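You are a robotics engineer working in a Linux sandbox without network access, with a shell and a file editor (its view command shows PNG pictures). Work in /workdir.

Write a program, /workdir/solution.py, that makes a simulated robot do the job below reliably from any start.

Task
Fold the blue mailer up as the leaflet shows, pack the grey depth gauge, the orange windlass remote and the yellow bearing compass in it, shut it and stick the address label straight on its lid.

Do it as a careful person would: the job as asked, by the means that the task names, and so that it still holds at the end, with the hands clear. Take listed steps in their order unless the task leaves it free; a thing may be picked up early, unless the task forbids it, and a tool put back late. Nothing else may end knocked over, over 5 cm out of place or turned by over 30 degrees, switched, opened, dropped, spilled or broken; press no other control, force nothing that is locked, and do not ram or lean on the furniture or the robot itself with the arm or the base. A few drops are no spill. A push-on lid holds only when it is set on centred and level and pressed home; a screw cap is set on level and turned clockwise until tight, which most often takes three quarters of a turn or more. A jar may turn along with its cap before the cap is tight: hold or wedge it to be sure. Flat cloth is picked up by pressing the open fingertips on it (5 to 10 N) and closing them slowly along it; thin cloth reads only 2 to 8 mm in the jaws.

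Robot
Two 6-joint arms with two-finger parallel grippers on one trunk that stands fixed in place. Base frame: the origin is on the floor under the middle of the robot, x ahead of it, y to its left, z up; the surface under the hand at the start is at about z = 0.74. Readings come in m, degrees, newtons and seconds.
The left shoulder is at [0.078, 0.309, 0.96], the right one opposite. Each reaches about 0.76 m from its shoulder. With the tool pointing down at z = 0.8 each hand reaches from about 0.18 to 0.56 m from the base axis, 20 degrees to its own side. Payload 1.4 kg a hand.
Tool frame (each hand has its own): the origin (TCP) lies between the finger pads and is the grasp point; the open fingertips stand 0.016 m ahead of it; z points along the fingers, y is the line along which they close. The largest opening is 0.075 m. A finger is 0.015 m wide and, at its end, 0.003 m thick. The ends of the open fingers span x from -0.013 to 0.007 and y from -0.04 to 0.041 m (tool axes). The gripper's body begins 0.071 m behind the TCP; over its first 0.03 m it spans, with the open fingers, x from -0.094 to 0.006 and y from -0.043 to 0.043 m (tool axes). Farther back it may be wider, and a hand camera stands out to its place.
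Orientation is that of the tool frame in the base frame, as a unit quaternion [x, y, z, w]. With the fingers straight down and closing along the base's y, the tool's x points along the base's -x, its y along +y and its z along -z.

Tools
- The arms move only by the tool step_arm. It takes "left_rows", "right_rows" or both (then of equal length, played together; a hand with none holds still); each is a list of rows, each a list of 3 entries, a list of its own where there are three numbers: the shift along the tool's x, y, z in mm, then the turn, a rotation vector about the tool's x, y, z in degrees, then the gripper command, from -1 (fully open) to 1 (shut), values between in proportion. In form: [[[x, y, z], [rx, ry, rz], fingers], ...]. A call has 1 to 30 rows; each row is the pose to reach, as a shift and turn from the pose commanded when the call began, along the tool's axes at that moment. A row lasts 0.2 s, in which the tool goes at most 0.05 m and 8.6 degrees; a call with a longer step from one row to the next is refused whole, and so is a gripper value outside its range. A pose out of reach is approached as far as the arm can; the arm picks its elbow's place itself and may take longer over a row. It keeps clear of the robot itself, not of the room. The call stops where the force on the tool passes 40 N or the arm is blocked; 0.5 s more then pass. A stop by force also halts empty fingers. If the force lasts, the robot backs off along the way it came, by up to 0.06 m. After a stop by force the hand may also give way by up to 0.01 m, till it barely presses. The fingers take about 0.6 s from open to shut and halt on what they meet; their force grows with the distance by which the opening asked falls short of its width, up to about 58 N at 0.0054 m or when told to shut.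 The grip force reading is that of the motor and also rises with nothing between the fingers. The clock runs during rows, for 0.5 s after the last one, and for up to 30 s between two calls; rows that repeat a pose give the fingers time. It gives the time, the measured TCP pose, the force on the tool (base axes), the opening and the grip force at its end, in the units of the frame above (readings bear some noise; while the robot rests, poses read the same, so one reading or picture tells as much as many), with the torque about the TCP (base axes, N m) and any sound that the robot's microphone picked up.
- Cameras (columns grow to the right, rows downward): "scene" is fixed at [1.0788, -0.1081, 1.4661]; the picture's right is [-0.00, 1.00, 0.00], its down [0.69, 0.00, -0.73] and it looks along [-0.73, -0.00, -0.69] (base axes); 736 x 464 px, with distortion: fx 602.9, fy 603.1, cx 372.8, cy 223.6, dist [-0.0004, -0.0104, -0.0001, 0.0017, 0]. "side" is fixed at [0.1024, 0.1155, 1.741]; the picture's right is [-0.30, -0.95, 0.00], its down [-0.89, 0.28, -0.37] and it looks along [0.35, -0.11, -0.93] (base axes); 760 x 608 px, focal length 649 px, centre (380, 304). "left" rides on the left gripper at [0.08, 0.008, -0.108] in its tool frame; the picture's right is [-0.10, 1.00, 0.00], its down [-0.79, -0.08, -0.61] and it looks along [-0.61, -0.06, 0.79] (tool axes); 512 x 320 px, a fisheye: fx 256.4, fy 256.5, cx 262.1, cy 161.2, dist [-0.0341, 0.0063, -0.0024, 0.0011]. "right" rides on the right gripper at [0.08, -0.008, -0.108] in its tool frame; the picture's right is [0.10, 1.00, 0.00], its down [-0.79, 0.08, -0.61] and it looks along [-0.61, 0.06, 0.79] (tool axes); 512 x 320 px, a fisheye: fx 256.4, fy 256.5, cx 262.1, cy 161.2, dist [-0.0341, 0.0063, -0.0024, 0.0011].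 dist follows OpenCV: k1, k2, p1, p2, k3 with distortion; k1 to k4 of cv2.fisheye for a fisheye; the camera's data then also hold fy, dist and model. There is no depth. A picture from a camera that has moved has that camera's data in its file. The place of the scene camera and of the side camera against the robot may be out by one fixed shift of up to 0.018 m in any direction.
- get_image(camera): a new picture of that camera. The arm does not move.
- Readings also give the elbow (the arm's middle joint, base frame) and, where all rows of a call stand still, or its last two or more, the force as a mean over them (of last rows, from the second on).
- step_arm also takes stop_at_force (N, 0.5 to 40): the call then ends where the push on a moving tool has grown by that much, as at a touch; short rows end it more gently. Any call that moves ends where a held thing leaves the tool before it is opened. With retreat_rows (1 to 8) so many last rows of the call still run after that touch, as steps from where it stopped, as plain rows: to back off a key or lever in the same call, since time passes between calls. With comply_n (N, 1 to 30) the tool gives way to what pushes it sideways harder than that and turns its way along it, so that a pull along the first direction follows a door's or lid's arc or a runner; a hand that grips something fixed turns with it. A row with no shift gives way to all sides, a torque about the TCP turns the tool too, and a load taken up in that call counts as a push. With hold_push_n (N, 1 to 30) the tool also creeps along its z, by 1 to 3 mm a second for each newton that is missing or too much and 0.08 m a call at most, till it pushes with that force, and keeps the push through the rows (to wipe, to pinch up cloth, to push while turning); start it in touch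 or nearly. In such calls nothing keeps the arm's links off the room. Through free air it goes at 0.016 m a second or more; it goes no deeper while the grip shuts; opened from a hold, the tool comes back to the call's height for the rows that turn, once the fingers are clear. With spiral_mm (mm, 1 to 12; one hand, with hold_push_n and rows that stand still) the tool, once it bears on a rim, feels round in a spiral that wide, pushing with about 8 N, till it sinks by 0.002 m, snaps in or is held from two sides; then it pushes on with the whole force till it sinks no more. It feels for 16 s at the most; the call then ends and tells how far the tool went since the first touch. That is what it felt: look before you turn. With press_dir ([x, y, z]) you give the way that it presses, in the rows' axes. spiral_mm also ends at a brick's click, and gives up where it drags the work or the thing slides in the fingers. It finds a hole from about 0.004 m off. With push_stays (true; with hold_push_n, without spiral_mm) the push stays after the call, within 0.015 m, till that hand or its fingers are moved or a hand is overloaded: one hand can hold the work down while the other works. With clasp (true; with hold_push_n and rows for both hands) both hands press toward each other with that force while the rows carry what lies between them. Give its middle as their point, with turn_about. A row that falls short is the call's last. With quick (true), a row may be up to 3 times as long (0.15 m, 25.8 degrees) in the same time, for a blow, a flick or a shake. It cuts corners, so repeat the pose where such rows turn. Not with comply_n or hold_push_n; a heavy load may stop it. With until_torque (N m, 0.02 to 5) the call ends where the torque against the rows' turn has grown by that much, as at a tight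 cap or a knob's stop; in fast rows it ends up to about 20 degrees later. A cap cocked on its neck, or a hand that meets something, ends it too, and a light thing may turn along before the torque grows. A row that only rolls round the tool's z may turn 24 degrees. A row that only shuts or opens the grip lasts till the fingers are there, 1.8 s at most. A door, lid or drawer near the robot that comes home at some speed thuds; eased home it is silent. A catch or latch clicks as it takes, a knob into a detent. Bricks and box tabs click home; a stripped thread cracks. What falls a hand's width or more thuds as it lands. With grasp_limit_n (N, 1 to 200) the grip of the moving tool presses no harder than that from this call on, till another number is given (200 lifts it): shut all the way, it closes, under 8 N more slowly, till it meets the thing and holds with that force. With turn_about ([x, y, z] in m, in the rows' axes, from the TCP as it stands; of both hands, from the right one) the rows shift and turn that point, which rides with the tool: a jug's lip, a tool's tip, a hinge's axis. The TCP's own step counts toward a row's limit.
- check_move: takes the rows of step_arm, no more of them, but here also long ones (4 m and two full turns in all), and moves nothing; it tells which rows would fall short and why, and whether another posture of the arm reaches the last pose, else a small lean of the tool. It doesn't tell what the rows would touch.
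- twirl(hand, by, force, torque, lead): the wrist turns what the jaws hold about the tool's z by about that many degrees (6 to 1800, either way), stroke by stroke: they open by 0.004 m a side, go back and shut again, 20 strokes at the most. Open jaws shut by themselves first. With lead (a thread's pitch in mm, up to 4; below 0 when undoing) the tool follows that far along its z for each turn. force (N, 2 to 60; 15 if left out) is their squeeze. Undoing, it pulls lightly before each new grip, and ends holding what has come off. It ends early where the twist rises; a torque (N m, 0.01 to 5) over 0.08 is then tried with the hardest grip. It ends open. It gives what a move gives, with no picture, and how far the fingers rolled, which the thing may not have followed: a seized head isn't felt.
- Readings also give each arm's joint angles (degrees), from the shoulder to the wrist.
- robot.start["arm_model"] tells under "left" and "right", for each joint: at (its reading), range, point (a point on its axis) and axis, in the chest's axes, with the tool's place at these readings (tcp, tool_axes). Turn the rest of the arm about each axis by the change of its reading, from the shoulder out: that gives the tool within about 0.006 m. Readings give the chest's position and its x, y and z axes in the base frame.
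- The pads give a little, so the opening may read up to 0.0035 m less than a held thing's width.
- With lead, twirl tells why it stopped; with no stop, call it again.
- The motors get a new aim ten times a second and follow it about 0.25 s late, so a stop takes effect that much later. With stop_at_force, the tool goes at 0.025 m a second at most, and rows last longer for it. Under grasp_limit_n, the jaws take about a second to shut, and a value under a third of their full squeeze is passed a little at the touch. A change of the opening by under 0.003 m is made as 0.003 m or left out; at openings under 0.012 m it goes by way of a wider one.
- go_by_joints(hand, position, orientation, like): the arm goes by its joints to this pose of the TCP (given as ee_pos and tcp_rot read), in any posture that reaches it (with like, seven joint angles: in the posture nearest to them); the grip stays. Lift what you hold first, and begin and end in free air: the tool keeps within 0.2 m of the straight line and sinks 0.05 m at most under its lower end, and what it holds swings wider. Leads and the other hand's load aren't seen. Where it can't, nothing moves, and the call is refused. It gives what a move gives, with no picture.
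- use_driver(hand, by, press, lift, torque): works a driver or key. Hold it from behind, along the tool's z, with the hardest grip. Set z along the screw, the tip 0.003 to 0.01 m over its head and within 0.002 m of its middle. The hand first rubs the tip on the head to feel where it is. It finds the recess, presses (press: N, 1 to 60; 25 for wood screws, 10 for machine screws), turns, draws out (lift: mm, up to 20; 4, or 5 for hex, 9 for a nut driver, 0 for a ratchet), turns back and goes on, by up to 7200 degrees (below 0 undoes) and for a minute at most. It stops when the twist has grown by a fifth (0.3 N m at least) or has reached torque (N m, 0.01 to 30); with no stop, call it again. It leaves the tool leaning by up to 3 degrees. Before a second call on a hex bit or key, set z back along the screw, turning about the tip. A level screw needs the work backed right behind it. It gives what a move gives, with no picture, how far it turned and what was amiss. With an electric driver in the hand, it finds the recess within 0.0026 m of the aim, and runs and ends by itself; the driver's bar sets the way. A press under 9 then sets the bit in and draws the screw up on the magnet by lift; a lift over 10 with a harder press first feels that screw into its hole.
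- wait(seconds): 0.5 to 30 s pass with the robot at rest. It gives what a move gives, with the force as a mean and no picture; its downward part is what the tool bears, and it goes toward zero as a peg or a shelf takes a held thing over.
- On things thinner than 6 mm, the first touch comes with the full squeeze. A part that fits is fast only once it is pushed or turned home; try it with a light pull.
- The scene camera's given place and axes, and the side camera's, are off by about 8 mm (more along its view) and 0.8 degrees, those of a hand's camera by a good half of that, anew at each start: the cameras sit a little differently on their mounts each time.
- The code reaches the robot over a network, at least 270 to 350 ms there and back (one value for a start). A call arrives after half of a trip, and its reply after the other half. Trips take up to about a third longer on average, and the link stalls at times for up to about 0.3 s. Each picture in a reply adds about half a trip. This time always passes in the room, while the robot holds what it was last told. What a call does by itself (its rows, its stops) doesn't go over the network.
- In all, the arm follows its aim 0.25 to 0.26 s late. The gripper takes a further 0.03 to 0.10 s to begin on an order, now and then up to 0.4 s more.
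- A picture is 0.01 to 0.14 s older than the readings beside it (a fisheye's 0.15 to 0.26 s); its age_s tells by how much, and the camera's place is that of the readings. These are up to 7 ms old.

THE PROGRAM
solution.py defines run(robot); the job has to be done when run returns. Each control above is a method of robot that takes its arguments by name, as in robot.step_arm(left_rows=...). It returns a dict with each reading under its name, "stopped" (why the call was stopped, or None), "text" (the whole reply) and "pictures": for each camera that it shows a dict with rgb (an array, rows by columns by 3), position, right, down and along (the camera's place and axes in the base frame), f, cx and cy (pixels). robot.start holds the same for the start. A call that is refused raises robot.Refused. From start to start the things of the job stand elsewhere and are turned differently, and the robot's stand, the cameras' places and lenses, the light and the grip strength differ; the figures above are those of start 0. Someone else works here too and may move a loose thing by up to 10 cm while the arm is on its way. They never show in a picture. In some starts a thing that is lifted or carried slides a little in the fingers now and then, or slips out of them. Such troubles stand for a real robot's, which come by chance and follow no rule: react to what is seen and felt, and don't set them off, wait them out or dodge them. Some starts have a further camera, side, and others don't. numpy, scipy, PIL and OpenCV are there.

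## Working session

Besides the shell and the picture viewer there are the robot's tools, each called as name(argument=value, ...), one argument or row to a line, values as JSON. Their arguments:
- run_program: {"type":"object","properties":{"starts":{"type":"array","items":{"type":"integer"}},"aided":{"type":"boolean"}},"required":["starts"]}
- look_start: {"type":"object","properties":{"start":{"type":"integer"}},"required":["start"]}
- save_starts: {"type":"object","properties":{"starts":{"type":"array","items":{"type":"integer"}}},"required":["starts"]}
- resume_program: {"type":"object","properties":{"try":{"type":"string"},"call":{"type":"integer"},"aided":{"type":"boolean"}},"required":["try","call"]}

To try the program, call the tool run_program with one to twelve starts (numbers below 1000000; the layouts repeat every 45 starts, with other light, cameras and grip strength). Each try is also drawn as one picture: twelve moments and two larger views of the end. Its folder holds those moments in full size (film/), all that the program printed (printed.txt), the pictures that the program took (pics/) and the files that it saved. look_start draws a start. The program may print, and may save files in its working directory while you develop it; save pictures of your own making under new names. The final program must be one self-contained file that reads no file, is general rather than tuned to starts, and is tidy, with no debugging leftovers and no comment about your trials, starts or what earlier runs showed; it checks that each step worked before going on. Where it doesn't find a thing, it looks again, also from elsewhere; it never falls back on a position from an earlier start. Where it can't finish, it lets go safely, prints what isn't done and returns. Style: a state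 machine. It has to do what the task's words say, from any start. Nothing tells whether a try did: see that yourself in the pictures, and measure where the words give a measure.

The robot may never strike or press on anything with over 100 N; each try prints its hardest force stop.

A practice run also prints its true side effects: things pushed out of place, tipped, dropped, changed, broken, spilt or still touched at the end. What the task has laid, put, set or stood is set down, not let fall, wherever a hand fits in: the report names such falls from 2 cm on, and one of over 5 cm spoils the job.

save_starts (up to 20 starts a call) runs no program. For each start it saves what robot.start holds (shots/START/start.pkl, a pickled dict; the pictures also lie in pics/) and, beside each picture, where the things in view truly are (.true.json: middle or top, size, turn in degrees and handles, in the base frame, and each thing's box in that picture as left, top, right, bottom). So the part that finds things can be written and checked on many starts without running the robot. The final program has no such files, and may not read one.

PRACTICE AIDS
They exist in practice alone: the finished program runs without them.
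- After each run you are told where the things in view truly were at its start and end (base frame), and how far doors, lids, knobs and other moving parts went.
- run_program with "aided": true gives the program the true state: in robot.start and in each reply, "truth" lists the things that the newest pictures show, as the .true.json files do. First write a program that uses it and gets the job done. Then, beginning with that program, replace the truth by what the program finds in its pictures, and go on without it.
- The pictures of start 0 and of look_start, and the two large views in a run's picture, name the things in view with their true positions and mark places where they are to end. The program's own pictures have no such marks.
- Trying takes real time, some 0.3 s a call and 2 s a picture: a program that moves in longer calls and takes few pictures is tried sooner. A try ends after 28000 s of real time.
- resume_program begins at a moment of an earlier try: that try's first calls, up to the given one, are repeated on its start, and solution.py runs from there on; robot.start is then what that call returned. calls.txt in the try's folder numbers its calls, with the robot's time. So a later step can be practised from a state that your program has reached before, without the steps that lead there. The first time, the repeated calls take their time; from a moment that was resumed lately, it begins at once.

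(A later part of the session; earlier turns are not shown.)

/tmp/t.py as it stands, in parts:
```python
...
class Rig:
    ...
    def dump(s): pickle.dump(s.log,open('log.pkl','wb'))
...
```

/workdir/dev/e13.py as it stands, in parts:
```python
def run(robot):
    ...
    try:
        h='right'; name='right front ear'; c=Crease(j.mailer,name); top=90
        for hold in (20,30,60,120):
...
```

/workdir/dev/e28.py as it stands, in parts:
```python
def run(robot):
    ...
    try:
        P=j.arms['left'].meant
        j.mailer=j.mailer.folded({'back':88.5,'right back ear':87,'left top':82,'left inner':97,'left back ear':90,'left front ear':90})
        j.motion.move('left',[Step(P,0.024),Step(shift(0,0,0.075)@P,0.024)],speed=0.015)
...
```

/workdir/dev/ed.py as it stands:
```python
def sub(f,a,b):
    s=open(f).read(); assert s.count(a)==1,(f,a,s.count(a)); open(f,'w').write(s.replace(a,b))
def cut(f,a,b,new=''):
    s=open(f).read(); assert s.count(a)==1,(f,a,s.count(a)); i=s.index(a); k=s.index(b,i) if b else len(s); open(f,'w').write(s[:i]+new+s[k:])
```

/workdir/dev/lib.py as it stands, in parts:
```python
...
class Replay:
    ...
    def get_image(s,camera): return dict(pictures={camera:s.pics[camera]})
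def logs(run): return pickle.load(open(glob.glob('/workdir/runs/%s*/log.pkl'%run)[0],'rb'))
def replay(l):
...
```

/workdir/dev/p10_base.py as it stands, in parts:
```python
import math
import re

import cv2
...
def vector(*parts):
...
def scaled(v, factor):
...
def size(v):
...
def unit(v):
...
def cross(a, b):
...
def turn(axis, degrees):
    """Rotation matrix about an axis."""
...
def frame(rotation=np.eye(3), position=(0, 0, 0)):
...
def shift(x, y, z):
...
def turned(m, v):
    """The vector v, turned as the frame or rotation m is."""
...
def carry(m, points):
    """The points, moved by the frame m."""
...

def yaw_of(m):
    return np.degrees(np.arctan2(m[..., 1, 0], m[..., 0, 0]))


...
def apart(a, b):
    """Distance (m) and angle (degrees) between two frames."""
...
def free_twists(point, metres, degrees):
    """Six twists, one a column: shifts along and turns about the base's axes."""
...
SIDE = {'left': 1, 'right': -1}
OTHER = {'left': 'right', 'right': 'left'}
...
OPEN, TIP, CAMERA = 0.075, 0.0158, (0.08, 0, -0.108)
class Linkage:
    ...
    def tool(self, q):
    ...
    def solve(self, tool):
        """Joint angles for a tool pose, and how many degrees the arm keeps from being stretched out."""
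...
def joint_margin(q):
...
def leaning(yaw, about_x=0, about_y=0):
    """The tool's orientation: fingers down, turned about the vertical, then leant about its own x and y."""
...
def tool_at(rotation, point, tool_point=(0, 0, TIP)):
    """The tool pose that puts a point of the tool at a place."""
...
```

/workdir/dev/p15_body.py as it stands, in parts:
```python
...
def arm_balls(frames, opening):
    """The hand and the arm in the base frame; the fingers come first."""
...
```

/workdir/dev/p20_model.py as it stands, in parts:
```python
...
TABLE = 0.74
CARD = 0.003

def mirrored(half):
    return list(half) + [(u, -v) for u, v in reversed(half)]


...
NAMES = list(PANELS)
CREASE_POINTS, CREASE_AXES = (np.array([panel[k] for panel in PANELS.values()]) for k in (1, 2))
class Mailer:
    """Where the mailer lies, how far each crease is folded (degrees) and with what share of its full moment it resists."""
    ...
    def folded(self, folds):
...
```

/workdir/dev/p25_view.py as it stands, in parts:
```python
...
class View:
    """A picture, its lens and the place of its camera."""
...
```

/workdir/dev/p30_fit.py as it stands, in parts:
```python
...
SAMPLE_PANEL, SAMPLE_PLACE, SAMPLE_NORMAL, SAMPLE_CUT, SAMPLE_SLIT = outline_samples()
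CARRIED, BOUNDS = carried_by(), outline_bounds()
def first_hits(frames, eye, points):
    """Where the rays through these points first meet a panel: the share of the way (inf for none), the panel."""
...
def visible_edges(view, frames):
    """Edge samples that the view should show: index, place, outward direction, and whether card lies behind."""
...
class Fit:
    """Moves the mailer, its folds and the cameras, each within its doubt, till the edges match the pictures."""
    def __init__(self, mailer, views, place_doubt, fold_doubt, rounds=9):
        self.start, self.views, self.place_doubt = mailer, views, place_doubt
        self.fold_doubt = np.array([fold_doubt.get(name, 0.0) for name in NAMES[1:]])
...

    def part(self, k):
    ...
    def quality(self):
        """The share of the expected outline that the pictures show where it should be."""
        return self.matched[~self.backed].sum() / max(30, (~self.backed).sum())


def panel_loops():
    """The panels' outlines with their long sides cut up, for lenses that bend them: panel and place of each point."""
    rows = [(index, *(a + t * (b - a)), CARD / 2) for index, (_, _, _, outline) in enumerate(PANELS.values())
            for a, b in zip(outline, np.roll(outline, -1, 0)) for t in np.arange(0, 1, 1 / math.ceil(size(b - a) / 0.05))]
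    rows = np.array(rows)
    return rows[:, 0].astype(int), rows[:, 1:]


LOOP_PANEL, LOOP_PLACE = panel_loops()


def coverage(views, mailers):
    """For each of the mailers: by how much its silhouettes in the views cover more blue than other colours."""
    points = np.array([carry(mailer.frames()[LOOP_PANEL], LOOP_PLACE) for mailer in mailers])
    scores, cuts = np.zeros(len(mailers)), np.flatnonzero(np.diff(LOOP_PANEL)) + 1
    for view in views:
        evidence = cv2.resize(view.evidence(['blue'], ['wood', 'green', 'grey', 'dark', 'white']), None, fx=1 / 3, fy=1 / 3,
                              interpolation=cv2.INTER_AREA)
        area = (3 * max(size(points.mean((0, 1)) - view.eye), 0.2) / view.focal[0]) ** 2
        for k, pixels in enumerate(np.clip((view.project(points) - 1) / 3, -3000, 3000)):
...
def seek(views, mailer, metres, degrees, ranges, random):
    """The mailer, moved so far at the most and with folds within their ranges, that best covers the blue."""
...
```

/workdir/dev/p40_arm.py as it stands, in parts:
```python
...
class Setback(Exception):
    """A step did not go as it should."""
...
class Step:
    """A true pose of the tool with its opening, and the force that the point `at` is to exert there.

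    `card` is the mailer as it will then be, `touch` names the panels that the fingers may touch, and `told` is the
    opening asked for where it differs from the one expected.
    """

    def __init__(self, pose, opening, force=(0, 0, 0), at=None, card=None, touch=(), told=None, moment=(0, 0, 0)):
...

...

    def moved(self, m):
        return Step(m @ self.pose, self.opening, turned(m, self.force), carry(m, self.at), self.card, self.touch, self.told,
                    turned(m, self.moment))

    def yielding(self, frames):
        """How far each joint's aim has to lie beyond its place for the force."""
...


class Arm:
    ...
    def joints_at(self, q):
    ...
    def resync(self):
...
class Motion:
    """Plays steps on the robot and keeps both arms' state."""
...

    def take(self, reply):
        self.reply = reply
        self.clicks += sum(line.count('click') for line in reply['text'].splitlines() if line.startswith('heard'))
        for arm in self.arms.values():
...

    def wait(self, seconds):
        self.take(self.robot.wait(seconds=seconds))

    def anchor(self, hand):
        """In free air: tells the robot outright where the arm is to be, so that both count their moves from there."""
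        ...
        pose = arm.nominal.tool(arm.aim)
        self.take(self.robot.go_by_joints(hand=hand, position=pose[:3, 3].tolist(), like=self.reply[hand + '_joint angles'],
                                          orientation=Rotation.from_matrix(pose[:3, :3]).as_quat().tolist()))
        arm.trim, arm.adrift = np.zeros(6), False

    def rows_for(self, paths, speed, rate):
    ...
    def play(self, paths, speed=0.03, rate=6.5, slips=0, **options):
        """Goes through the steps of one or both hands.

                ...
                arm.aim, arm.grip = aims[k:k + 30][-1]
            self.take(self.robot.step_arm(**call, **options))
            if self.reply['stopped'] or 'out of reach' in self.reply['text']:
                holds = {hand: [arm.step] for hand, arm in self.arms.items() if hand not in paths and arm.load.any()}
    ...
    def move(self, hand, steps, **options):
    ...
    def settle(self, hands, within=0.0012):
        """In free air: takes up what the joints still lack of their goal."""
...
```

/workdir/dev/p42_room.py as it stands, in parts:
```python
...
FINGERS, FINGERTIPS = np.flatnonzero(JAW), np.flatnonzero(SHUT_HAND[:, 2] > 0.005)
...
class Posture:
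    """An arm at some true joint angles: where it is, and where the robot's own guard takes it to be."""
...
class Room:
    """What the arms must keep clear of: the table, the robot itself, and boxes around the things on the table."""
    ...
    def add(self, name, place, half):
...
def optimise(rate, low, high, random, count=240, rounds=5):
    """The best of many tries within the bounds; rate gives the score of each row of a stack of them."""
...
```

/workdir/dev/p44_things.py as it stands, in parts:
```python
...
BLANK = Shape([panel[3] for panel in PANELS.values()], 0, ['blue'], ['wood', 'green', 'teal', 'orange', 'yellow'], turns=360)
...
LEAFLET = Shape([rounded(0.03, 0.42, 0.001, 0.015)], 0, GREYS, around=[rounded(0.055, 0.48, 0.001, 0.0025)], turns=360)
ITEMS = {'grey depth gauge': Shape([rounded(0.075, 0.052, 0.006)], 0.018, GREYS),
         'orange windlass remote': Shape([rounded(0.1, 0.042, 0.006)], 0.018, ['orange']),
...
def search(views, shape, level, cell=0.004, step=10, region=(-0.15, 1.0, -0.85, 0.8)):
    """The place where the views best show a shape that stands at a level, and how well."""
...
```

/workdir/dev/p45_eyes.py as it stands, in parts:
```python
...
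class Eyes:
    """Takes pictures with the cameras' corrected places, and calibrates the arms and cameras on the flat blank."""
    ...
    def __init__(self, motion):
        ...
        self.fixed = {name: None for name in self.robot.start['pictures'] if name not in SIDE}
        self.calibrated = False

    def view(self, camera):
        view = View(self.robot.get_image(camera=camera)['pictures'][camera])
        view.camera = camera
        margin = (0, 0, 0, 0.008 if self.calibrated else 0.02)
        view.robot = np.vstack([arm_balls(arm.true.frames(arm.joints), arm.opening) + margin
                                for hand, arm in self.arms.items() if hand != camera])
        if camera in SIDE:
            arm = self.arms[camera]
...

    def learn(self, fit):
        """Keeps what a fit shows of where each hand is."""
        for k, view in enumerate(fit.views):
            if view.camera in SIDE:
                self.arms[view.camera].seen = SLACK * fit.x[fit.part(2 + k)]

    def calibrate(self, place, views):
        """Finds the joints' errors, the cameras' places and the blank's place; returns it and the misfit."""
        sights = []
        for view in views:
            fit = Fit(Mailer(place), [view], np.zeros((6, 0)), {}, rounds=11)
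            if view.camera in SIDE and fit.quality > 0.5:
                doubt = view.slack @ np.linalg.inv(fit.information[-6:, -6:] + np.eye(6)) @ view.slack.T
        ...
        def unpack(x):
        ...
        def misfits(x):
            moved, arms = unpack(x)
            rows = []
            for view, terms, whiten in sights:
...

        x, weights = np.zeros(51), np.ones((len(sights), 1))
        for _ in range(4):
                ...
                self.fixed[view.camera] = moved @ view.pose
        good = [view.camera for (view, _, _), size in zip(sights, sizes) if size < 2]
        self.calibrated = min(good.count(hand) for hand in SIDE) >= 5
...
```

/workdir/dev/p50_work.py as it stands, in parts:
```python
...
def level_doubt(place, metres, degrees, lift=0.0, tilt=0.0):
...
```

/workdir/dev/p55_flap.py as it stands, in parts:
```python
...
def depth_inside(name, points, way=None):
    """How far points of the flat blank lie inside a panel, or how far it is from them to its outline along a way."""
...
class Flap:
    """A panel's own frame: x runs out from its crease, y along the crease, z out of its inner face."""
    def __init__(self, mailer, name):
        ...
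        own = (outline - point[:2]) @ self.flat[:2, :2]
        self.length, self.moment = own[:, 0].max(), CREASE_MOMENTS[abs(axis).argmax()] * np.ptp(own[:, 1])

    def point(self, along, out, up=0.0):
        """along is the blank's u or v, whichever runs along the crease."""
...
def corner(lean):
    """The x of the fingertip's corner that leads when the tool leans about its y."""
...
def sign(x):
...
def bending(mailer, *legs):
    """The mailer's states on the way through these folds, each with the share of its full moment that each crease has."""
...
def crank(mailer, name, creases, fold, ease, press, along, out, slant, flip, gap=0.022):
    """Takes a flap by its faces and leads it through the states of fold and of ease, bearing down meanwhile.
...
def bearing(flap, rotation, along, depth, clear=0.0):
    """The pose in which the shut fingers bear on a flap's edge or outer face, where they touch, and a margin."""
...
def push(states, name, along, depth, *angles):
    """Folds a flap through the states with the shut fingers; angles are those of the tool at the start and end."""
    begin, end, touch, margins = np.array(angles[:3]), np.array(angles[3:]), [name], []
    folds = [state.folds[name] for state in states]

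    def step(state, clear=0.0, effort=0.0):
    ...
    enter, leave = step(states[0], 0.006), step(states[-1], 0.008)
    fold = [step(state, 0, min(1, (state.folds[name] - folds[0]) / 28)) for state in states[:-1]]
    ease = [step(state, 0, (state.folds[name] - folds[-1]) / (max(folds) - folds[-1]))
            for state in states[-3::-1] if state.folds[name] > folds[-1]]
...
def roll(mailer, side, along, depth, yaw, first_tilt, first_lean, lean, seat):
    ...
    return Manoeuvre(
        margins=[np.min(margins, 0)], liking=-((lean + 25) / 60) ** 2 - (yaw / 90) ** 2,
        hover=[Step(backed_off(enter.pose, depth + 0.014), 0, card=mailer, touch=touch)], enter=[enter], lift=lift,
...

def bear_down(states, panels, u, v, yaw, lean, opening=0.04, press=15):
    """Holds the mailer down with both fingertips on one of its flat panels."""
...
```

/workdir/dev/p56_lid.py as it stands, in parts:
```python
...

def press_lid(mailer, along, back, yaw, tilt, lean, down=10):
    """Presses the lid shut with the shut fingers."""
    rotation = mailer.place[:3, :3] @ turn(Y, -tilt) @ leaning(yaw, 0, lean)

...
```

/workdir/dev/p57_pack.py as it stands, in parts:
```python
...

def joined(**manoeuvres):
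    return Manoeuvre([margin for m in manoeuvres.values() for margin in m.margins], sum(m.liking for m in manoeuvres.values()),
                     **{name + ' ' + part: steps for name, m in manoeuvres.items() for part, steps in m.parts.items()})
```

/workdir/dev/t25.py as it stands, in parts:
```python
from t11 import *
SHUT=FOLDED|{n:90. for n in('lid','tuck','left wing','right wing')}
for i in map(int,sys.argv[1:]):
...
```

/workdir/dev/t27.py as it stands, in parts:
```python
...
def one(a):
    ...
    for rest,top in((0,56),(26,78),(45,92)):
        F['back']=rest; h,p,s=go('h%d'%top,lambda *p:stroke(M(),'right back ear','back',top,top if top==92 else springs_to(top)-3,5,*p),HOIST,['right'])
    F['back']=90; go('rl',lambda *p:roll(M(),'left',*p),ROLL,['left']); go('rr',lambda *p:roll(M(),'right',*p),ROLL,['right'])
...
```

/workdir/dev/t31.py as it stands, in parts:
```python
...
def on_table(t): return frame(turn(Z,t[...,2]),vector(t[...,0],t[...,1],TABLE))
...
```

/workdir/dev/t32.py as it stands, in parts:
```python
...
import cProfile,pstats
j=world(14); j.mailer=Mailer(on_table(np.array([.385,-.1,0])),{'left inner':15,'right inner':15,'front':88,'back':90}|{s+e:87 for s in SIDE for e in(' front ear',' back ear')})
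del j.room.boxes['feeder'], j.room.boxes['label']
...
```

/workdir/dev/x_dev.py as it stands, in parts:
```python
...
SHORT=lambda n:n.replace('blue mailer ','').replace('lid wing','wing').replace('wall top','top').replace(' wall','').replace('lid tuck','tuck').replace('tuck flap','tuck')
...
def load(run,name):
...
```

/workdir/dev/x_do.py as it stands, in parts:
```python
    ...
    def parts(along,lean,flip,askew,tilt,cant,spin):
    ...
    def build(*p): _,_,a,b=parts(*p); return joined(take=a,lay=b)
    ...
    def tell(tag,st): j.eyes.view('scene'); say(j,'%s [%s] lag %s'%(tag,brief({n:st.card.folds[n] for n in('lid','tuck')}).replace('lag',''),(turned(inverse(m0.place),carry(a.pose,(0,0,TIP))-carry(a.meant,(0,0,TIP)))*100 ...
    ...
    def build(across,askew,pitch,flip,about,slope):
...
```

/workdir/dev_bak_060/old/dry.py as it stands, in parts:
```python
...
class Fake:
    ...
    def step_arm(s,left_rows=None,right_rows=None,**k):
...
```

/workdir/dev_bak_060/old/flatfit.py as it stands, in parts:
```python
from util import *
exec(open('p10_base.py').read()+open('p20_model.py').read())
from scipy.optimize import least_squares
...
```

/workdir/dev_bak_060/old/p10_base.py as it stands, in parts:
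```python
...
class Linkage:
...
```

```bash
cd /workdir/dev; cat > t34.py <<'E'
from lib import *
import sys, copy
def cases(run):
    L=logs(run); T={}
    for k,l in enumerate(L):
        T|={SHORT(t['name']):t['now'] for t in l['truth'] if 'now' in t}
        if l['cam']=='scene' and k and L[k-1]['cam']!='scene' and L[k-1]['n']==l['n']-1: yield L[k-1],l,dict(T)
R=[]; rnd=np.random.default_rng(0); t0=time.time()
for run,names in (('028',['left back ear','right back ear','front','left inner','right inner']),('032',['back','left front ear','right front ear','front']),('040',['back']),('054',['left wing','right wing','tuck','lid']),('059',['lid'])):
    for a,b,T in cases(run):
        j,va=replay(a); _,vb=replay(b); V=[va,vb]; poses=[v.pose for v in V]; m=j.mailer.folded(T)
        for name in rnd.choice(names,min(2,len(names)),replace=False):
            if name not in T: continue
            lo,hi={'inner':(0,50),'back':(0,95),'lid':(-20,95)}.get(name.split()[-1],(-20,115)); H=[]
            for ang in np.arange(lo+rnd.uniform(0,10),hi,20):
                for v,p in zip(V,poses): v.pose=p
                f=Fit(m.folded({name:ang}),V,level_doubt(m.place,.004,1.5),{n:1.0 for n in NAMES[1:]}|{name:7},rounds=7)
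                own=CARRIED[f.panel,NAMES.index(name)]
                H.append([f.mailer.folds[name],(f.matched&~f.backed).sum(),(~f.matched&~f.backed).sum(),(f.matched&f.backed).sum(),(~f.matched&f.backed).sum(),coverage(V,[f.mailer])[0]*1e4,(f.matched&own).sum(),own.sum(),f.spread[f.part(1)][NAMES.index(name)-1]*7])
            R.append((run,a['n'],name,T[name],np.array(H)))
pickle.dump(R,open('hyp.pkl','wb')); print(len(R),time.time()-t0)
E
export OMP_NUM_THREADS=1 OPENBLAS_NUM_THREADS=1; python3 t34.py; cat > t35.py <<'E'
import pickle,numpy as np
np.set_printoptions(precision=1,suppress=True,linewidth=200)
R=pickle.load(open('hyp.pkl','rb'))
for w in [(1,-1,1,-1,0),(1,-.5,1,-.5,0),(1,0,1,0,0),(1,-1,.5,-.5,0),(1,-1,0,0,0),(0,0,0,0,1),(1,-1,.5,-.3,1),(1,-.5,.5,-.3,1),(1,-1,.5,-.3,2),(1,-.5,.5,-.2,.5)]:
    e=np.array([H[(H[:,1:6]@w).argmax(),0]-t for *_,t,H in R]); print(w,(abs(e)>4).sum(),(abs(e)>10).sum())
w=(1,-.5,.5,-.3,1)
for *a,t,H in R:
    s=H[:,1:6]@w; b=s.argmax(); k=abs(H[:,0]-t).argmin()
    if abs(H[b,0]-t)>3: print(a,t,'best',H[b],'nearest',H[k],round(s[b]-s[k],1))
E
python3 t35.py
```

```text
60 35.64138984680176
(1, -1, 1, -1, 0) 8 8
(1, -0.5, 1, -0.5, 0) 9 9
(1, 0, 1, 0, 0) 9 9
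(1, -1, 0.5, -0.5, 0) 7 7
(1, -1, 0, 0, 0) 7 7
(0, 0, 0, 0, 1) 19 17
(1, -1, 0.5, -0.3, 1) 8 8
(1, -0.5, 0.5, -0.3, 1) 10 10
(1, -1, 0.5, -0.3, 2) 12 12
(1, -0.5, 0.5, -0.2, 0.5) 9 9
['032', 248, np.str_('left front ear')] 87.3 best [  5.3 336.  107.   20.   16.  849.    0.    2.    7. ] nearest [ 85.3 331.  117.   22.   13.  851.3   0.    0.    7. ] 5.8
['032', 326, np.str_('front')] 86.3 best [119.1 378.  139.   54.   52.  734.7  26.   60.    1.9] nearest [ 87.8 358.  109.   51.   60.  728.9  26.   64.    0.9] 14.7
['032', 326, np.str_('left front ear')] 87.4 best [ 49.3 360.  105.   50.   60.  726.1   0.    3.    7. ] nearest [ 89.3 349.  115.   54.   54.  728.7   0.    0.    7. ] 9.7
['054', 544, np.str_('right wing')] 0.2 best [ -2.9 275.   93.    1.    2.  483.1  24.   37.    1.7] nearest [  0.7 267.   96.    1.    3.  481.2  24.   35.    1.3] 11.7
['054', 544, np.str_('tuck')] 0.0 best [ 81.5 278.   76.    1.    3.  490.1  30.   57.    0.8] nearest [  1.6 271.   91.    1.    3.  482.1  39.   66.    1.1] 22.5
['054', 572, np.str_('tuck')] 0.0 best [  3.3 301.   89.    8.   39.  447.   49.   75.    1. ] nearest [  2.2 293.   95.    9.   38.  446.8  47.   75.    1. ] 10.4
['054', 609, np.str_('tuck')] 0.0 best [ 82.7 274.   73.   10.   31.  485.4  46.   66.    0.8] nearest [ -0.4 269.   78.   14.   27.  474.1  51.   66.    1.4] 15.6
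['054', 627, np.str_('right wing')] 92.2 best [ 72.9 309.  112.   14.   35.  464.9   5.   33.    1.5] nearest [ 90.  299.   99.   14.   32.  464.5   0.    0.    7. ] 3.0
['054', 650, np.str_('left wing')] 93.5 best [109.4 223.   58.    2.    2.  402.5  16.   17.    6.9] nearest [ 89.3 205.   62.    2.    2.  402.7   0.    0.    7. ] 19.8
['054', 666, np.str_('left wing')] 93.5 best [109.5 264.  119.    2.   10.  397.3  14.   18.    6.9] nearest [ 89.7 246.  119.    2.    8.  397.2   0.    0.    7. ] 17.5
['054', 674, np.str_('left wing')] 93.5 best [ 89.8 293.   73.   18.   15.  499.5   0.    0.    7. ] nearest [ 89.8 293.   73.   18.   15.  499.5   0.    0.    7. ] 0.0
['054', 712, np.str_('right wing')] 92.1 best [ 75.8  24.  235.    1.    3.  240.    2.   34.    2.5] nearest [ 89.7  25.  256.    0.    3.  157.7   0.    0.    7. ] 92.4
['054', 712, np.str_('tuck')] 69.1 best [ 49.6  31.  251.    0.    3.  159.4   8.   46.    4.5] nearest [ 66.3  22.  256.    0.    3.  161.8   4.   41.    6.1] 9.1
['059', 719, np.str_('lid')] 88.3 best [ 84.7 287.   42.    2.    1.  325.2  28.   33.    6.9] nearest [ 84.7 287.   42.    2.    1.  325.2  28.   33.    6.9] 0.0
```

```bash
cd /workdir/runs/060_start14; ls; ls pics | head -8; ls pics | wc -l; tail -12 calls.txt | cut -c1-160; du -sh .; python3 -c "
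import pickle; L=pickle.load(open('log.pkl','rb')); print([(l['n'],l['cam']) for l in L[:5]]); print(L[-1]['truth'])" | cut -c1-2500
```

```text
calls.txt
cp_laid.pkl
cp_over.pkl
cp_peeled.pkl
film
film.png
log.pkl
pics
printed.txt
solution.py
802_scene.json
802_scene.png
804_right.json
804_right.png
809_right.json
809_right.png
810_left.json
810_left.png
110
796 1602.9 s step_arm
797 1603.2 s get_image
798 1603.7 s get_image
799 1604.1 s get_image
800 1606.2 s step_arm
801 1606.7 s get_image
802 1607.2 s get_image
803 1607.6 s get_image
804 1613.9 s step_arm
805 1614.2 s get_image
806 1614.6 s get_image
807 1615.0 s get_image
55M	.
[(726, 'right'), (731, 'right'), (732, 'left'), (733, 'scene'), (736, 'right')]
[{'name': 'blue mailer', 'centre': [0.411, 0.031, 0.741], 'size': [0.206, 0.123, 0.003], 'yaw': -89.0, 'tilt': 0, 'foot_top_z': [0.74, 0.743]}, {'name': 'grey depth gauge', 'centre': [0.422, 0.082, 0.752], 'size': [0.075, 0.052, 0.018], 'yaw': -177.0, 'tilt': 0, 'foot_top_z': [0.743, 0.761]}, {'name': 'orange windlass remote', 'centre': [0.411, 0.027, 0.752], 'size': [0.1, 0.042, 0.018], 'yaw': -179.0, 'tilt': 0, 'foot_top_z': [0.743, 0.761]}, {'name': 'yellow bearing compass', 'centre': [0.415, -0.027, 0.752], 'size': [0.056, 0.056, 0.019], 'yaw': 123.0, 'tilt': 0, 'foot_top_z': [0.743, 0.762]}, {'name': 'address label', 'centre': [0.411, 0.007, 0.811], 'size': [0.07, 0.09, 0.0], 'yaw': -90.0, 'tilt': 0, 'foot_top_z': [0.81, 0.811]}, {'name': 'blue mailer lid', 'centre': [0.412, 0.031, 0.809], 'moves': 'turns', 'axis': [0.01, -1.0, 0.0], 'pivot': [0.472, 0.032, 0.808], 'now': 88.6, 'shut_open': [90.0, 0.0]}, {'name': 'blue mailer left wall top', 'centre': [0.41, 0.131, 0.809], 'moves': 'turns', 'axis': [1.0, 0.01, 0.0], 'pivot': [0.41, 0.135, 0.809], 'now': 75.2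, 'shut_open': [90.0, 0.0]}, {'name': 'blue mailer left lid wing', 'centre': [0.41, 0.122, 0.784], 'handles': [[0.397, 0.12, 0.759]], 'moves': 'turns', 'axis': [-1.0, -0.01, 0.01], 'pivot': [0.412, 0.123, 0.809], 'now': 93.5, 'shut_open': [90.0, 0.0]}, {'name': 'blue mailer back wall', 'centre': [0.472, 0.032, 0.775], 'moves': 'turns', 'axis': [0.01, -1.0, 0.0], 'pivot': [0.473, 0.032, 0.741], 'now': 91.0, 'shut_open': [90.0, 0.0]}, {'name': 'blue mailer left inner wall', 'centre': [0.41, 0.128, 0.777], 'handles': [[0.41, 0.127, 0.752]], 'moves': 'turns', 'axis': [1.0, 0.01, 0.0], 'pivot': [0.41, 0.128, 0.81], 'now': 103.9, 'shut_open': [90.0, 0.0]}, {'name': 'blue mailer left outer wall', 'centre': [0.41, 0.135, 0.775], 'moves': 'turns', 'axis': [1.0, 0.01, 0.0], 'pivot': [0.41, 0.135, 0.741], 'now': 89.8, 'shut_open': [90.0, 0.0]}, {'name': 'blue mailer left front ear', 'centre': [0.376, 0.131, 0.774], 'handles': [[0.397, 0.131, 0.77]], 'moves': 'turns', 'axis': [0.01, 0.0, -1.0], 'pivot': [0.348, 0.13, 0.776], 'now': 89.6, 'shut_open': [90.0, 0.0]}, {'name': 'blue mailer tuck flap', 'centre': [0.352, 0.031, 0.779], 'handles': [[0.353, 0.031, 0.757]], 'moves': 'turns', 'axis': [0.01, -1.0, 0.0], 'pivot': [0.352, 0.031, 0.809], 'now': 91.1, 'shut_open': [90.0, 0.0]}, {'name': 'blue mailer front wall', 'centre': [0.349, 0.03, 0.775], 'moves': 'turns', 'axis': [-0.01, 1.0, 0.0], 'pivot': [0.35, 0.03
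```

```bash
cd /workdir/dev; python3 - <<'E'
from ed import *
sub('p10_base.py',"import math\nimport re\n","import copy\nimport math\nimport re\n")
sub('p10_base.py',"def yaw_of(m):","def yaw_of(m):")
sub('p20_model.py',"""def mirrored(half):""","""def on_table(spot):
    \"\"\"The frame at (x, y, yaw) on the table.\"\"\"
    spot = np.asarray(spot, float)
    return frame(turn(Z, spot[..., 2]), vector(spot[..., 0], spot[..., 1], TABLE))


def spot_of(place):
    return vector(place[0, 3], place[1, 3], yaw_of(place))


def mirrored(half):""")
sub('p30_fit.py',"self.start, self.views, self.place_doubt = mailer, views, place_doubt","self.start, self.views, self.place_doubt = mailer, [copy.copy(view) for view in views], place_doubt")
sub('p30_fit.py',"""max(30, (~self.backed).sum())
""","""max(30, (~self.backed).sum())

    @property
    def score(self):
        return (np.where(self.matched, 1, -1) * np.where(self.backed, 0.5, 1)).sum()

    def shows(self, name):
        \"\"\"Whether the pictures pin down the angle of a crease.\"\"\"
        k = NAMES.index(name)
        own = self.matched[CARRIED[self.panel, k]]
        return own.sum() >= max(12, 0.55 * len(own)) and self.spread[self.part(1)][k - 1] * self.fold_doubt[k - 1] < 1.4


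def insight(view, frames, name):
    \"\"\"How much a view would tell of the angle of a crease.\"\"\"
    k = NAMES.index(name)
    index, points, out, backed = visible_edges(view, frames)
    own = CARRIED[SAMPLE_PANEL[index], k]
    motion = cross(turned(frames[k], CREASE_AXES[k]), points - carry(frames[k], CREASE_POINTS[k]))
    rates = np.minimum(abs((motion * out).sum(1)) / size(points - view.eye), 0.15)
    return (rates ** 2 * np.where(backed, 0.25, 1))[own].sum() * min(1.0, (~own & ~backed).sum() / 100)
""")
sub('p45_eyes.py',"""        sights = []
        for view in views:
            fit = Fit(Mailer(place), [view], np.zeros((6, 0)), {}, rounds=11)
""","""        sights, fits = [], [Fit(Mailer(place), [view], np.zeros((6, 0)), {}, rounds=11) for view in views]
        views = [fit.views[0] for fit in fits]
        for view, fit in zip(views, fits):
""")
sub('p45_eyes.py','''and the blank's place; returns it and the misfit."""''','''and the blank's place, which it returns."""''')
sub('p45_eyes.py',"""        moved, arms = unpack(x)
        for hand, arm in self.arms.items():""","""        good = [view.camera for (view, _, _), misfit in zip(sights, sizes) if misfit < 2]
        if min(good.count(hand) for hand in SIDE) < 5:
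            raise Setback('the views of the blank do not agree')
        moved, arms = unpack(x)
        for hand, arm in self.arms.items():""")
cut('p45_eyes.py',"        good = [view.camera for (view, _, _), size in zip(sights, sizes) if size < 2]",None,"""        self.calibrated = True
        return moved @ place
""")
sub('p45_eyes.py',"""        x, weights = np.zeros(51)""","""        if len(sights) < 10:
            raise Setback('too few of the views show the blank')
        x, weights = np.zeros(51)""")
sub('p45_eyes.py',"        self.calibrated = False\n","        self.calibrated, self.last = False, {}\n")
sub('p45_eyes.py',"""        view = View(self.robot.get_image(camera=camera)['pictures'][camera])
        view.camera = camera
        margin = (0, 0, 0, 0.008 if self.calibrated else 0.02)
        view.robot = np.vstack([arm_balls(arm.true.frames(arm.joints), arm.opening) + margin
                                for hand, arm in self.arms.items() if hand != camera])
""","""        view = self.last[camera] = View(self.robot.get_image(camera=camera)['pictures'][camera])
        view.camera, view.robot = camera, self.arms_before(camera)
""")
sub('p45_eyes.py',"""    def view(self, camera):""","""    def arms_before(self, camera):
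        margin = (0, 0, 0, 0.008 if self.calibrated else 0.02)
        return np.vstack([arm_balls(arm.true.frames(arm.joints), arm.opening) + margin
                          for hand, arm in self.arms.items() if hand != camera])

    def views(self, *cameras):
        return [self.view(camera) for camera in cameras]

    def view(self, camera):""")
sub('p45_eyes.py',"""    def learn(self, fit):""","""    def imagine(self, hand, tool):
        \"\"\"A view, but for its picture, as a hand's camera would have it.\"\"\"
        view = copy.copy(self.last[hand])
        view.pose, view.robot = tool @ view.nominal @ self.arms[hand].mount, self.arms_before(hand)
        return view

    def learn(self, fit):""")
sub('p45_eyes.py',"""            if view.camera in SIDE:
                self.arms[view.camera].seen""","""            if view.camera in SIDE and abs(view.reading - self.arms[view.camera].reading).max() < 0.5:
                self.arms[view.camera].seen""")
# steps that stay put when the mailer is moved
sub('p40_arm.py',"""    opening asked for where it differs from the one expected.
    \"\"\"
""","""    opening asked for where it differs from the one expected. A step that is `loose` does not move with the mailer.
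    \"\"\"

    loose = False
""")
sub('p40_arm.py',"""    def moved(self, m):
""","""    def moved(self, m):
        m = np.eye(4) if self.loose else m
""")
sub('p40_arm.py',"            self.take(self.robot.step_arm(**call, **options))\n","            self.order('step_arm', **call, **options)\n")
sub('p40_arm.py',"""    def take(self, reply):
        self.reply = reply
""","""    def order(self, tool, **arguments):
        try:
            self.reply = reply = getattr(self.robot, tool)(**arguments)
        except self.robot.Refused as refusal:
            for arm in self.arms.values():
                arm.resync()
            raise Setback(f'a move was refused: {refusal}')
""")
sub('p40_arm.py',"self.take(self.robot.wait(seconds=seconds))","self.order('wait', seconds=seconds)")
sub('p40_arm.py',"""        self.take(self.robot.go_by_joints(hand=hand, position=pose[:3, 3].tolist(), like=self.reply[hand + '_joint angles'],
                                          orientation=Rotation.from_matrix(pose[:3, :3]).as_quat().tolist()))
        arm.trim, arm.adrift = np.zeros(6), False
""","""        self.order('go_by_joints', hand=hand, position=pose[:3, 3].tolist(), like=self.reply[hand + '_joint angles'],
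                   orientation=Rotation.from_matrix(pose[:3, :3]).as_quat().tolist())
        arm.trim, arm.adrift = np.zeros(6), False
""")
E
cat > p50_work.py <<'E'


# ---------------------------------------------------------------- moving about and watching the mailer

def level_doubt(place, metres, degrees):
    return free_twists(place[:3, 3], (metres, metres, 0), (0, 0, degrees))


def merit(margins, liking):
    least = margins.min(-1)
    return np.minimum(least, 0.9) + 0.3 * np.clip(margins, -3, 1.6).mean(-1) + liking * np.clip(least + 0.5, 0, 1)


class Manoeuvre:
    """Named lists of steps, and further margins and a liking by which to choose among such manoeuvres.

    snug is by how much less than the usual margin it may come near the card.
    """

    def __init__(self, margins=(), liking=0.0, snug=0.0, **parts):
        self.parts, self.margins, self.liking, self.snug = parts, margins, liking, snug

    def __getitem__(self, name):
        return self.parts[name]

    @property
    def steps(self):
        """The steps that are to be checked for room."""
        return [step for part in self.parts.values() for step in part if step.card is not None]


class Errand:
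    """What a hand is to do: build makes the manoeuvre from numbers within bounds, for the things as then known."""

    def __init__(self, hand, build, bounds, numbers=None, margin=None):
        self.hand, self.build, self.bounds, self.numbers, self.margin = hand, build, bounds, numbers, margin

    def __call__(self):
        return self.build(*self.numbers)


class Workplace:
    """The robot, the room and the mailer as they are known, and the ways to move among them and look again."""

    def __init__(self, robot):
        self.motion = Motion(robot)
        self.arms = self.motion.arms
        self.eyes = Eyes(self.motion)
        self.room = Room()
        self.random = np.random.default_rng(0)
        self.mailer = None

    def posture(self, hand):
        arm = self.arms[hand]
        return Posture(arm, arm.joints_at(arm.goal), max(arm.opening, arm.grip), arm.load)

    def sweep(self, errand):
        """All the room that an arm takes on an errand, as one posture."""
        arm, steps = self.arms[errand.hand], errand().steps
        posture = Posture(arm, np.array([arm.true.solve(step.pose)[0] for step in steps]),
                          np.array([step.opening for step in steps]))
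        keep = np.r_[0:len(FINGERS):3, len(FINGERS):posture.balls.shape[1]]
        posture.balls, posture.told = posture.balls[:, keep].reshape(-1, 4), posture.told[:, keep].reshape(-1, 4)
        return posture

    def margins(self, hand, manoeuvre, other=None, moved=np.eye(4)):
        """[try, margin]: the least margins of a stack of manoeuvres, were they moved along with the mailer."""
        arm, steps = self.arms[hand], [step.moved(moved) for step in manoeuvre.steps]
        solved = [arm.true.solve(step.pose) for step in steps]
        reach = np.min([np.minimum(joint_margin(joints) + 4, stretch - 3) for joints, stretch in solved], 0) / 10
        least = np.full(reach.shape + (6,), 2.0)
        least[:, 0] = reach
        near = reach >= min(0, np.median(reach))
        least[~near, 1:], moved = -3, np.broadcast_to(moved, reach.shape + (4, 4))[near]
        for step, (joints, _) in zip(steps, solved):
            load = step.yielding(arm.true.frames(joints))
            posture = Posture(arm, joints[near], np.broadcast_to(step.opening, reach.shape)[near], load[near])
            least[near] = np.minimum(least[near], self.room.margins(posture, step.card.frames(), other, step.touch, moved))
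        least[:, 5] += manoeuvre.snug
        return np.column_stack([least] + [np.broadcast_to(margin, reach.shape) for margin in manoeuvre.margins])

    def plan(self, errand, other=None):
        """The errand with its best numbers and its least margin; other is the posture to keep clear of."""
        def rate(tries):
            manoeuvre = errand.build(*tries.T)
            return merit(self.margins(errand.hand, manoeuvre, other), manoeuvre.liking)

        best = optimise(rate, *zip(*errand.bounds), self.random)[0]
        return Errand(errand.hand, errand.build, errand.bounds, best,
                      self.margins(errand.hand, errand.build(*best[:, None]), other).min())

    def travel(self, hand, pose, opening, held=None, settle=True):
        """Takes a hand through free air to a pose; held is what it carries, as balls in the tool's frame."""
        arm = self.arms[hand]
        if arm.adrift:
            self.motion.anchor(hand)
        way, angle = apart(arm.meant, pose)
        if way > 0.12 or angle > 25:
            arm.seen = np.zeros(6)
        route = self.room.route(arm, arm.true.solve(pose)[0], max(opening, arm.opening), self.mailer.frames(),
                                self.posture(OTHER[hand]), held)
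        if route is None:
            raise Setback(f'no free way for the {hand} hand')
        self.motion.move(hand, [Step(arm.true.tool(joints), opening) for joints in route])
        if settle:
            self.motion.settle([hand])

    @staticmethod
    def berth(hand):
        """Where a hand waits, its camera toward the mailer."""
        return frame(leaning(-70 * SIDE[hand], 0, -10), (0.31, 0.36 * SIDE[hand], 0.97))

    def parked(self, hand):
        return Posture(self.arms[hand], self.arms[hand].true.solve(self.berth(hand))[0], OPEN)

    def park(self, hand):
        arm = self.arms[hand]
        if apart(arm.meant, self.berth(hand))[0] > 0.02:
            self.travel(hand, self.berth(hand), arm.grip if arm.grip > 0.005 else 0.02, settle=False)

    def gaze(self, hand, point, worth):
        """Takes a hand to where its camera looks at a point; worth rates the view that it would have."""
        arm = self.arms[hand]
        yaw, about_x, about_y, distance, up = self.random.uniform((-180, -50, -50, 0.17, 40), (180, 50, 40, 0.32, 58), (1500, 5)).T
        rotation = leaning(yaw, about_x, about_y)
        way = turned(rotation, turned(turn(Y, -up), Z))
        poses = tool_at(rotation, point - scaled(way, distance), CAMERA)
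        margins = self.margins(hand, Manoeuvre(hover=[Step(poses, 0.03, card=self.mailer)]), self.posture(OTHER[hand])).min(1)
        poses = poses[(margins > 1.2) & (way[:, 2] < -0.4)][:50]
        if not len(poses):
            raise Setback(f'no place for the {hand} hand to look from')
        ways = abs(arm.true.solve(poses)[0] - arm.joints).sum(1)
        best = np.argmax([worth(self.eyes.imagine(hand, pose)) for pose in poses] * (1 - ways / 1500))
        self.travel(hand, poses[best], 0.03, settle=False)
        return self.eyes.view(hand)

    def behold(self, hand, point, bearing=-Z):
        """A view of a point that nothing of the mailer hides, if it can be along the given bearing."""
        card = self.mailer.frames()
        return self.gaze(hand, point, lambda view: (2 + unit(point - view.eye) @ bearing) * (
            1 if first_hits(card, point + 0.005 * Z, view.eye[None])[0][0] > 1 else 0.1))

    def look(self, views, metres=0.003, degrees=1.0, doubts=(), ranges=()):
        """Fits the mailer to the views. It is taken to be that near to where it was, and its folds within their doubts;
        but it may have been moved farther, and the folds that have ranges may be anywhere within them."""
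        doubts = dict.fromkeys(NAMES[1:], 0.7) | dict.fromkeys(ranges, 7) | dict(doubts)

        def fitted(mailer, wider=1.0):
            return Fit(mailer, views, level_doubt(mailer.place, wider * metres, wider * degrees), doubts)

        fit = fitted(self.mailer)
        if fit.quality < 0.6:
            other = fitted(seek(views, self.mailer, 0.12, 40, {}, self.random), 2)
            fit = other if other.quality > fit.quality + 0.1 else fit
        for name, (low, high) in dict(ranges).items():
            first = fit.mailer.folds[name]
            others = [fitted(fit.mailer.folded({name: angle})) for angle in np.arange(low, high + 1, 19) if abs(angle - first) > 9]
            fit = max([fit] + [other for other in others if other.shows(name) and other.score > fit.score + 20],
                      key=lambda other: other.score)
        if fit.quality < 0.35:
            raise Setback('the mailer is not where it was')
        self.eyes.learn(fit)
        self.mailer = fit.mailer.folded({name: self.mailer.folds[name] for name in ranges if not fit.shows(name)})
        return fit

    def measure(self, hands, ranges):
        """Finds the angles of creases within their ranges, from further places where the first views do not tell."""
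        views = self.eyes.views(hands[0], 'scene')
        for attempt in range(2 + len(ranges)):
            fit = self.look(views, 0.005, 2, ranges=ranges)
            unclear = [name for name in ranges if not fit.shows(name)]
            if not unclear or attempt > len(ranges):
                return unclear
            name, frames = unclear[attempt % len(unclear)], self.mailer.frames()
            flap = Flap(self.mailer, name)
            views.append(self.gaze(hands[attempt % len(hands)], flap.point(flap.middle, flap.length / 2), lambda view: (
                insight(view, frames, name) * min(min(size(view.eye - old.eye), 0.15) for old in views))))

    def sights_of(self, hand, count):
        """Joint angles from which a hand's camera looks at the blank."""
        yaw, about_x, about_y, u, v, height = self.random.uniform(
            (-180, -45, -40, -0.08, -0.06, 0.18), (180, 45, 35, 0.16, 0.14, 0.3), (60 * count, 6)).T
        rotation = leaning(yaw, about_x, about_y)
        gaze = turned(rotation, (-0.61, 0, 0.79))
        eye = carry(self.mailer.place, vector(u, SIDE[hand] * v, 0)) + scaled(gaze, height / gaze[:, 2])
        joints, stretch = self.arms[hand].true.solve(tool_at(rotation, eye, CAMERA))
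        good = (gaze[:, 2] < -0.6) & (rotation[:, 2, 2] < -0.6) & (np.minimum(joint_margin(joints), stretch) > 8)
        return joints[good][:count]

    def next_sights(self, seen):
        """For both hands at once: the sights most unlike those so far that a straight move leads to."""
        card, choices = self.mailer.frames(), []
        starts = {hand: arm.joints_at(arm.goal) for hand, arm in self.arms.items()}
        for pair in zip(*(self.sights_of(hand, 400) for hand in SIDE)):
            ends = dict(zip(SIDE, pair))
            postures = {hand: Posture(self.arms[hand], np.linspace(starts[hand], ends[hand], 16), OPEN) for hand in SIDE}
            margins = np.min([self.room.margins(postures[hand], card, postures[OTHER[hand]])[:, 1:].min(1)
                              for hand in SIDE], 0)
            if margins[-1] > 1.6 and margins.min() > min(1.6, margins[0] - 0.1):
                novelty = sum(min([80.0] + [size(ends[hand] - old[hand]) for old in seen]) for hand in SIDE)
                choices.append((novelty - 0.25 * max(abs(ends[hand] - starts[hand]).sum() for hand in SIDE), ends))
                if len(choices) == 6:
                    break
        if not choices:
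            raise Setback('no free place to look at the blank from')
        return max(choices, key=lambda choice: choice[0])[1]

    def find_blank(self):
        """Finds the flat blank with the fixed cameras, and keeps the hands well away from what stands round it."""
        views = self.eyes.views(*self.eyes.fixed)
        place = search(views, BLANK, TABLE, 0.006, 4)[0]
        fit = Fit(Mailer(place), views, level_doubt(place, 0.012, 2.5), {})
        if fit.quality < 0.35:
            raise Setback('the flat mailer is not to be seen')
        self.mailer, middle = fit.mailer, on_table(spot_of(fit.mailer.place) * (1, 1, 0))
        self.room.add('leaflet', middle @ shift(0.32, 0, 0) @ LEAFLET_BOX, (0.1, 0.35, 0.16))
        self.room.add('board', middle, (0.5, 0.2, 0.015))
        self.room.add('basket', middle @ shift(0.15, 0.5, 0), (0.35, 0.32, 0.1))
        self.room.add('feeder', middle @ shift(0.15, -0.42, 0), (0.35, 0.26, 0.09))

    def calibrate(self):
        """Looks at the flat blank from many sides with both hands, to learn where the hands truly are."""
        before, seen, views = self.eyes.view('scene'), [], []
        for _ in range(8):
            seen.append(self.next_sights(seen))
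            self.motion.play({hand: [Step(arm.true.tool(seen[-1][hand]), OPEN)] * 2 for hand, arm in self.arms.items()},
                             speed=0.035)
            views += self.eyes.views(*SIDE)
        for hand in SIDE:
            self.park(hand)
        views += self.eyes.views(*self.eyes.fixed)
        before.slack = before.slack[:, :0]
        after = copy.copy(self.eyes.last['scene'])
        after.slack = before.slack
        way, angle = apart(*(Fit(self.mailer, [view], level_doubt(self.mailer.place, 0.02, 4), {}, rounds=11).mailer.place
                             for view in (before, after)))
        if way > 0.004 or angle > 1.2:
            raise Setback('the blank has moved')
        self.mailer = Mailer(self.eyes.calibrate(self.mailer.place, views))
E
python3 - <<'E'
from ed import *
sub('p44_things.py',"ITEMS = {","LEAFLET_BOX = frame(turn(Y, 28)) @ shift(0.1, 0, 0.14)\nITEMS = {")
sub('p55_flap.py',"""np.ptp(own[:, 1])
""","""np.ptp(own[:, 1])
        self.middle = self.run * own[:, 1].mean()
""")
sub('p55_flap.py',"""    fold = [step(state, 0, min(1, (state.folds[name] - folds[0]) / 28)) for state in states[:-1]]
""","""    fold = [step(state, 0, min(1, (angle - folds[0]) / 28) + (name == 'front') * max(0, angle - 135) / 7)
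            for state, angle in zip(states[:-1], folds)]
""")
sub('p55_flap.py','''angles are those of the tool at the start and end."""''','''angles are those of the tool at the start and end.

    The front wall grows stiffer toward the end, where it bends its flat ears back against the side walls.
    """''')
sub('p55_flap.py',"liking=-((lean + 25) / 60) ** 2 - (yaw / 90) ** 2,","liking=-((lean + 25) / 60) ** 2 - (yaw / 90) ** 2, snug=0.6,")
cut('p55_flap.py',"def bear_down(",None,'''def bear_down(states, press, u, v, yaw, lean, opening=0.04):
    """Holds the mailer down with both fingertips on one of the panels that lie flat through all the states."""
    flat = np.all([state.frames()[:, 2, 2] > 0.999 for state in states], 0)
    panels = [name for name in ('floor', 'back', 'lid', 'left outer', 'right outer') if flat[NAMES.index(name)]]
    pose = states[0].place @ tool_at(leaning(yaw, 0, lean), vector(u, v, CARD), vector(corner(lean), 0, TIP))
    across = turned(turn(Z, yaw), Y)[..., :2] * (opening / 2 + 0.002)
    tips = vector(u, v) + np.array([across, -across])
    inside = np.max([depth_inside(name, tips).min(0) for name in panels], 0)
    return Manoeuvre(
        margins=[(inside - 0.003) / 0.006], liking=-0.1 * (abs(v) > 0.1),
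        hover=[Step(shift(0, 0, 0.025) @ pose, opening, card=states[0])], enter=[Step(pose, opening)], shut=[],
        stay=[Step(pose, opening, -press * Z, card=state, touch=panels) for state in states],
        leave=[Step(pose, opening), Step(shift(0, 0, 0.025) @ pose, opening, card=states[-1])])


def wall_grip(states, side, press, along, depth, lean, flip):
    """Takes the mailer by a finished side wall, and carries it or holds it down through the states."""
    touch, thick = [side + part for part in (' outer', ' top', ' inner', ' front ear', ' back ear')], 0.0095
    held = tool_at(leaning(90 + 90 * sign(flip), 0, lean), vector(along, SIDE[side] * 0.1, 0.07 - depth))
    first, last = states[0], states[-1]

    def step(card, opening=thick, told=0, up=0.0, down=0.0):
        return Step(card.place @ shift(0, 0, up) @ held, opening, -down * Z, None, card, touch, told)

    return Manoeuvre(
        margins=[(0.05 - abs(along)) / 0.01], liking=-(lean / 60) ** 2,
        hover=[step(first, 0.03, 0.03, depth + 0.02)], enter=[step(first, 0.03, 0.03)], shut=[step(first)] * 2,
        stay=[step(state, down=press) for state in states],
        leave=[step(last), step(last, 0.03, 0.03), step(last, 0.03, 0.03), step(last, 0.03, 0.03, depth + 0.02)])


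def stroke(mailer, name, crease, top, end, press, *grip, gap=0.022):
    """Cranks a crease to top degrees by a flap, and eases it back to end."""
    states = bending(mailer, {crease: top}, {crease: end})
    count = 1 + int(np.argmax([state.folds[crease] for state in states]))
    return crank(mailer, name, [crease], states[:count], states[count:], press, *grip, gap=gap)
''')
cut('p56_lid.py',"\n\ndef press_lid(",None,'')
sub('p57_pack.py',"""def joined(**manoeuvres):
    return""","""def fetching(fetch, bring):
    \"\"\"A manoeuvre at a loose thing and one at the mailer, as one.\"\"\"
    for step in fetch.steps:
        step.loose = True
    return Manoeuvre(list(fetch.margins) + list(bring.margins), fetch.liking + bring.liking, **fetch.parts,
                     **{'then ' + part: steps for part, steps in bring.parts.items()})
#CUT""")
cut('p57_pack.py',"#CUT",None,'')
E
grep -n "tuck=108\|, tuck)" p56_lid.py
```

```text
34:def shutting(mailer, tuck=108):
50:def lead_tuck(mailer, along, first_tilt, last_tilt, lean, flip, tuck=108):
52:    tipping, leading = shutting(mailer, tuck)
71:def steady(mailer, along, yaw, about_x, about_y, tuck=108):
73:    tipping, leading = shutting(mailer, tuck)
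```

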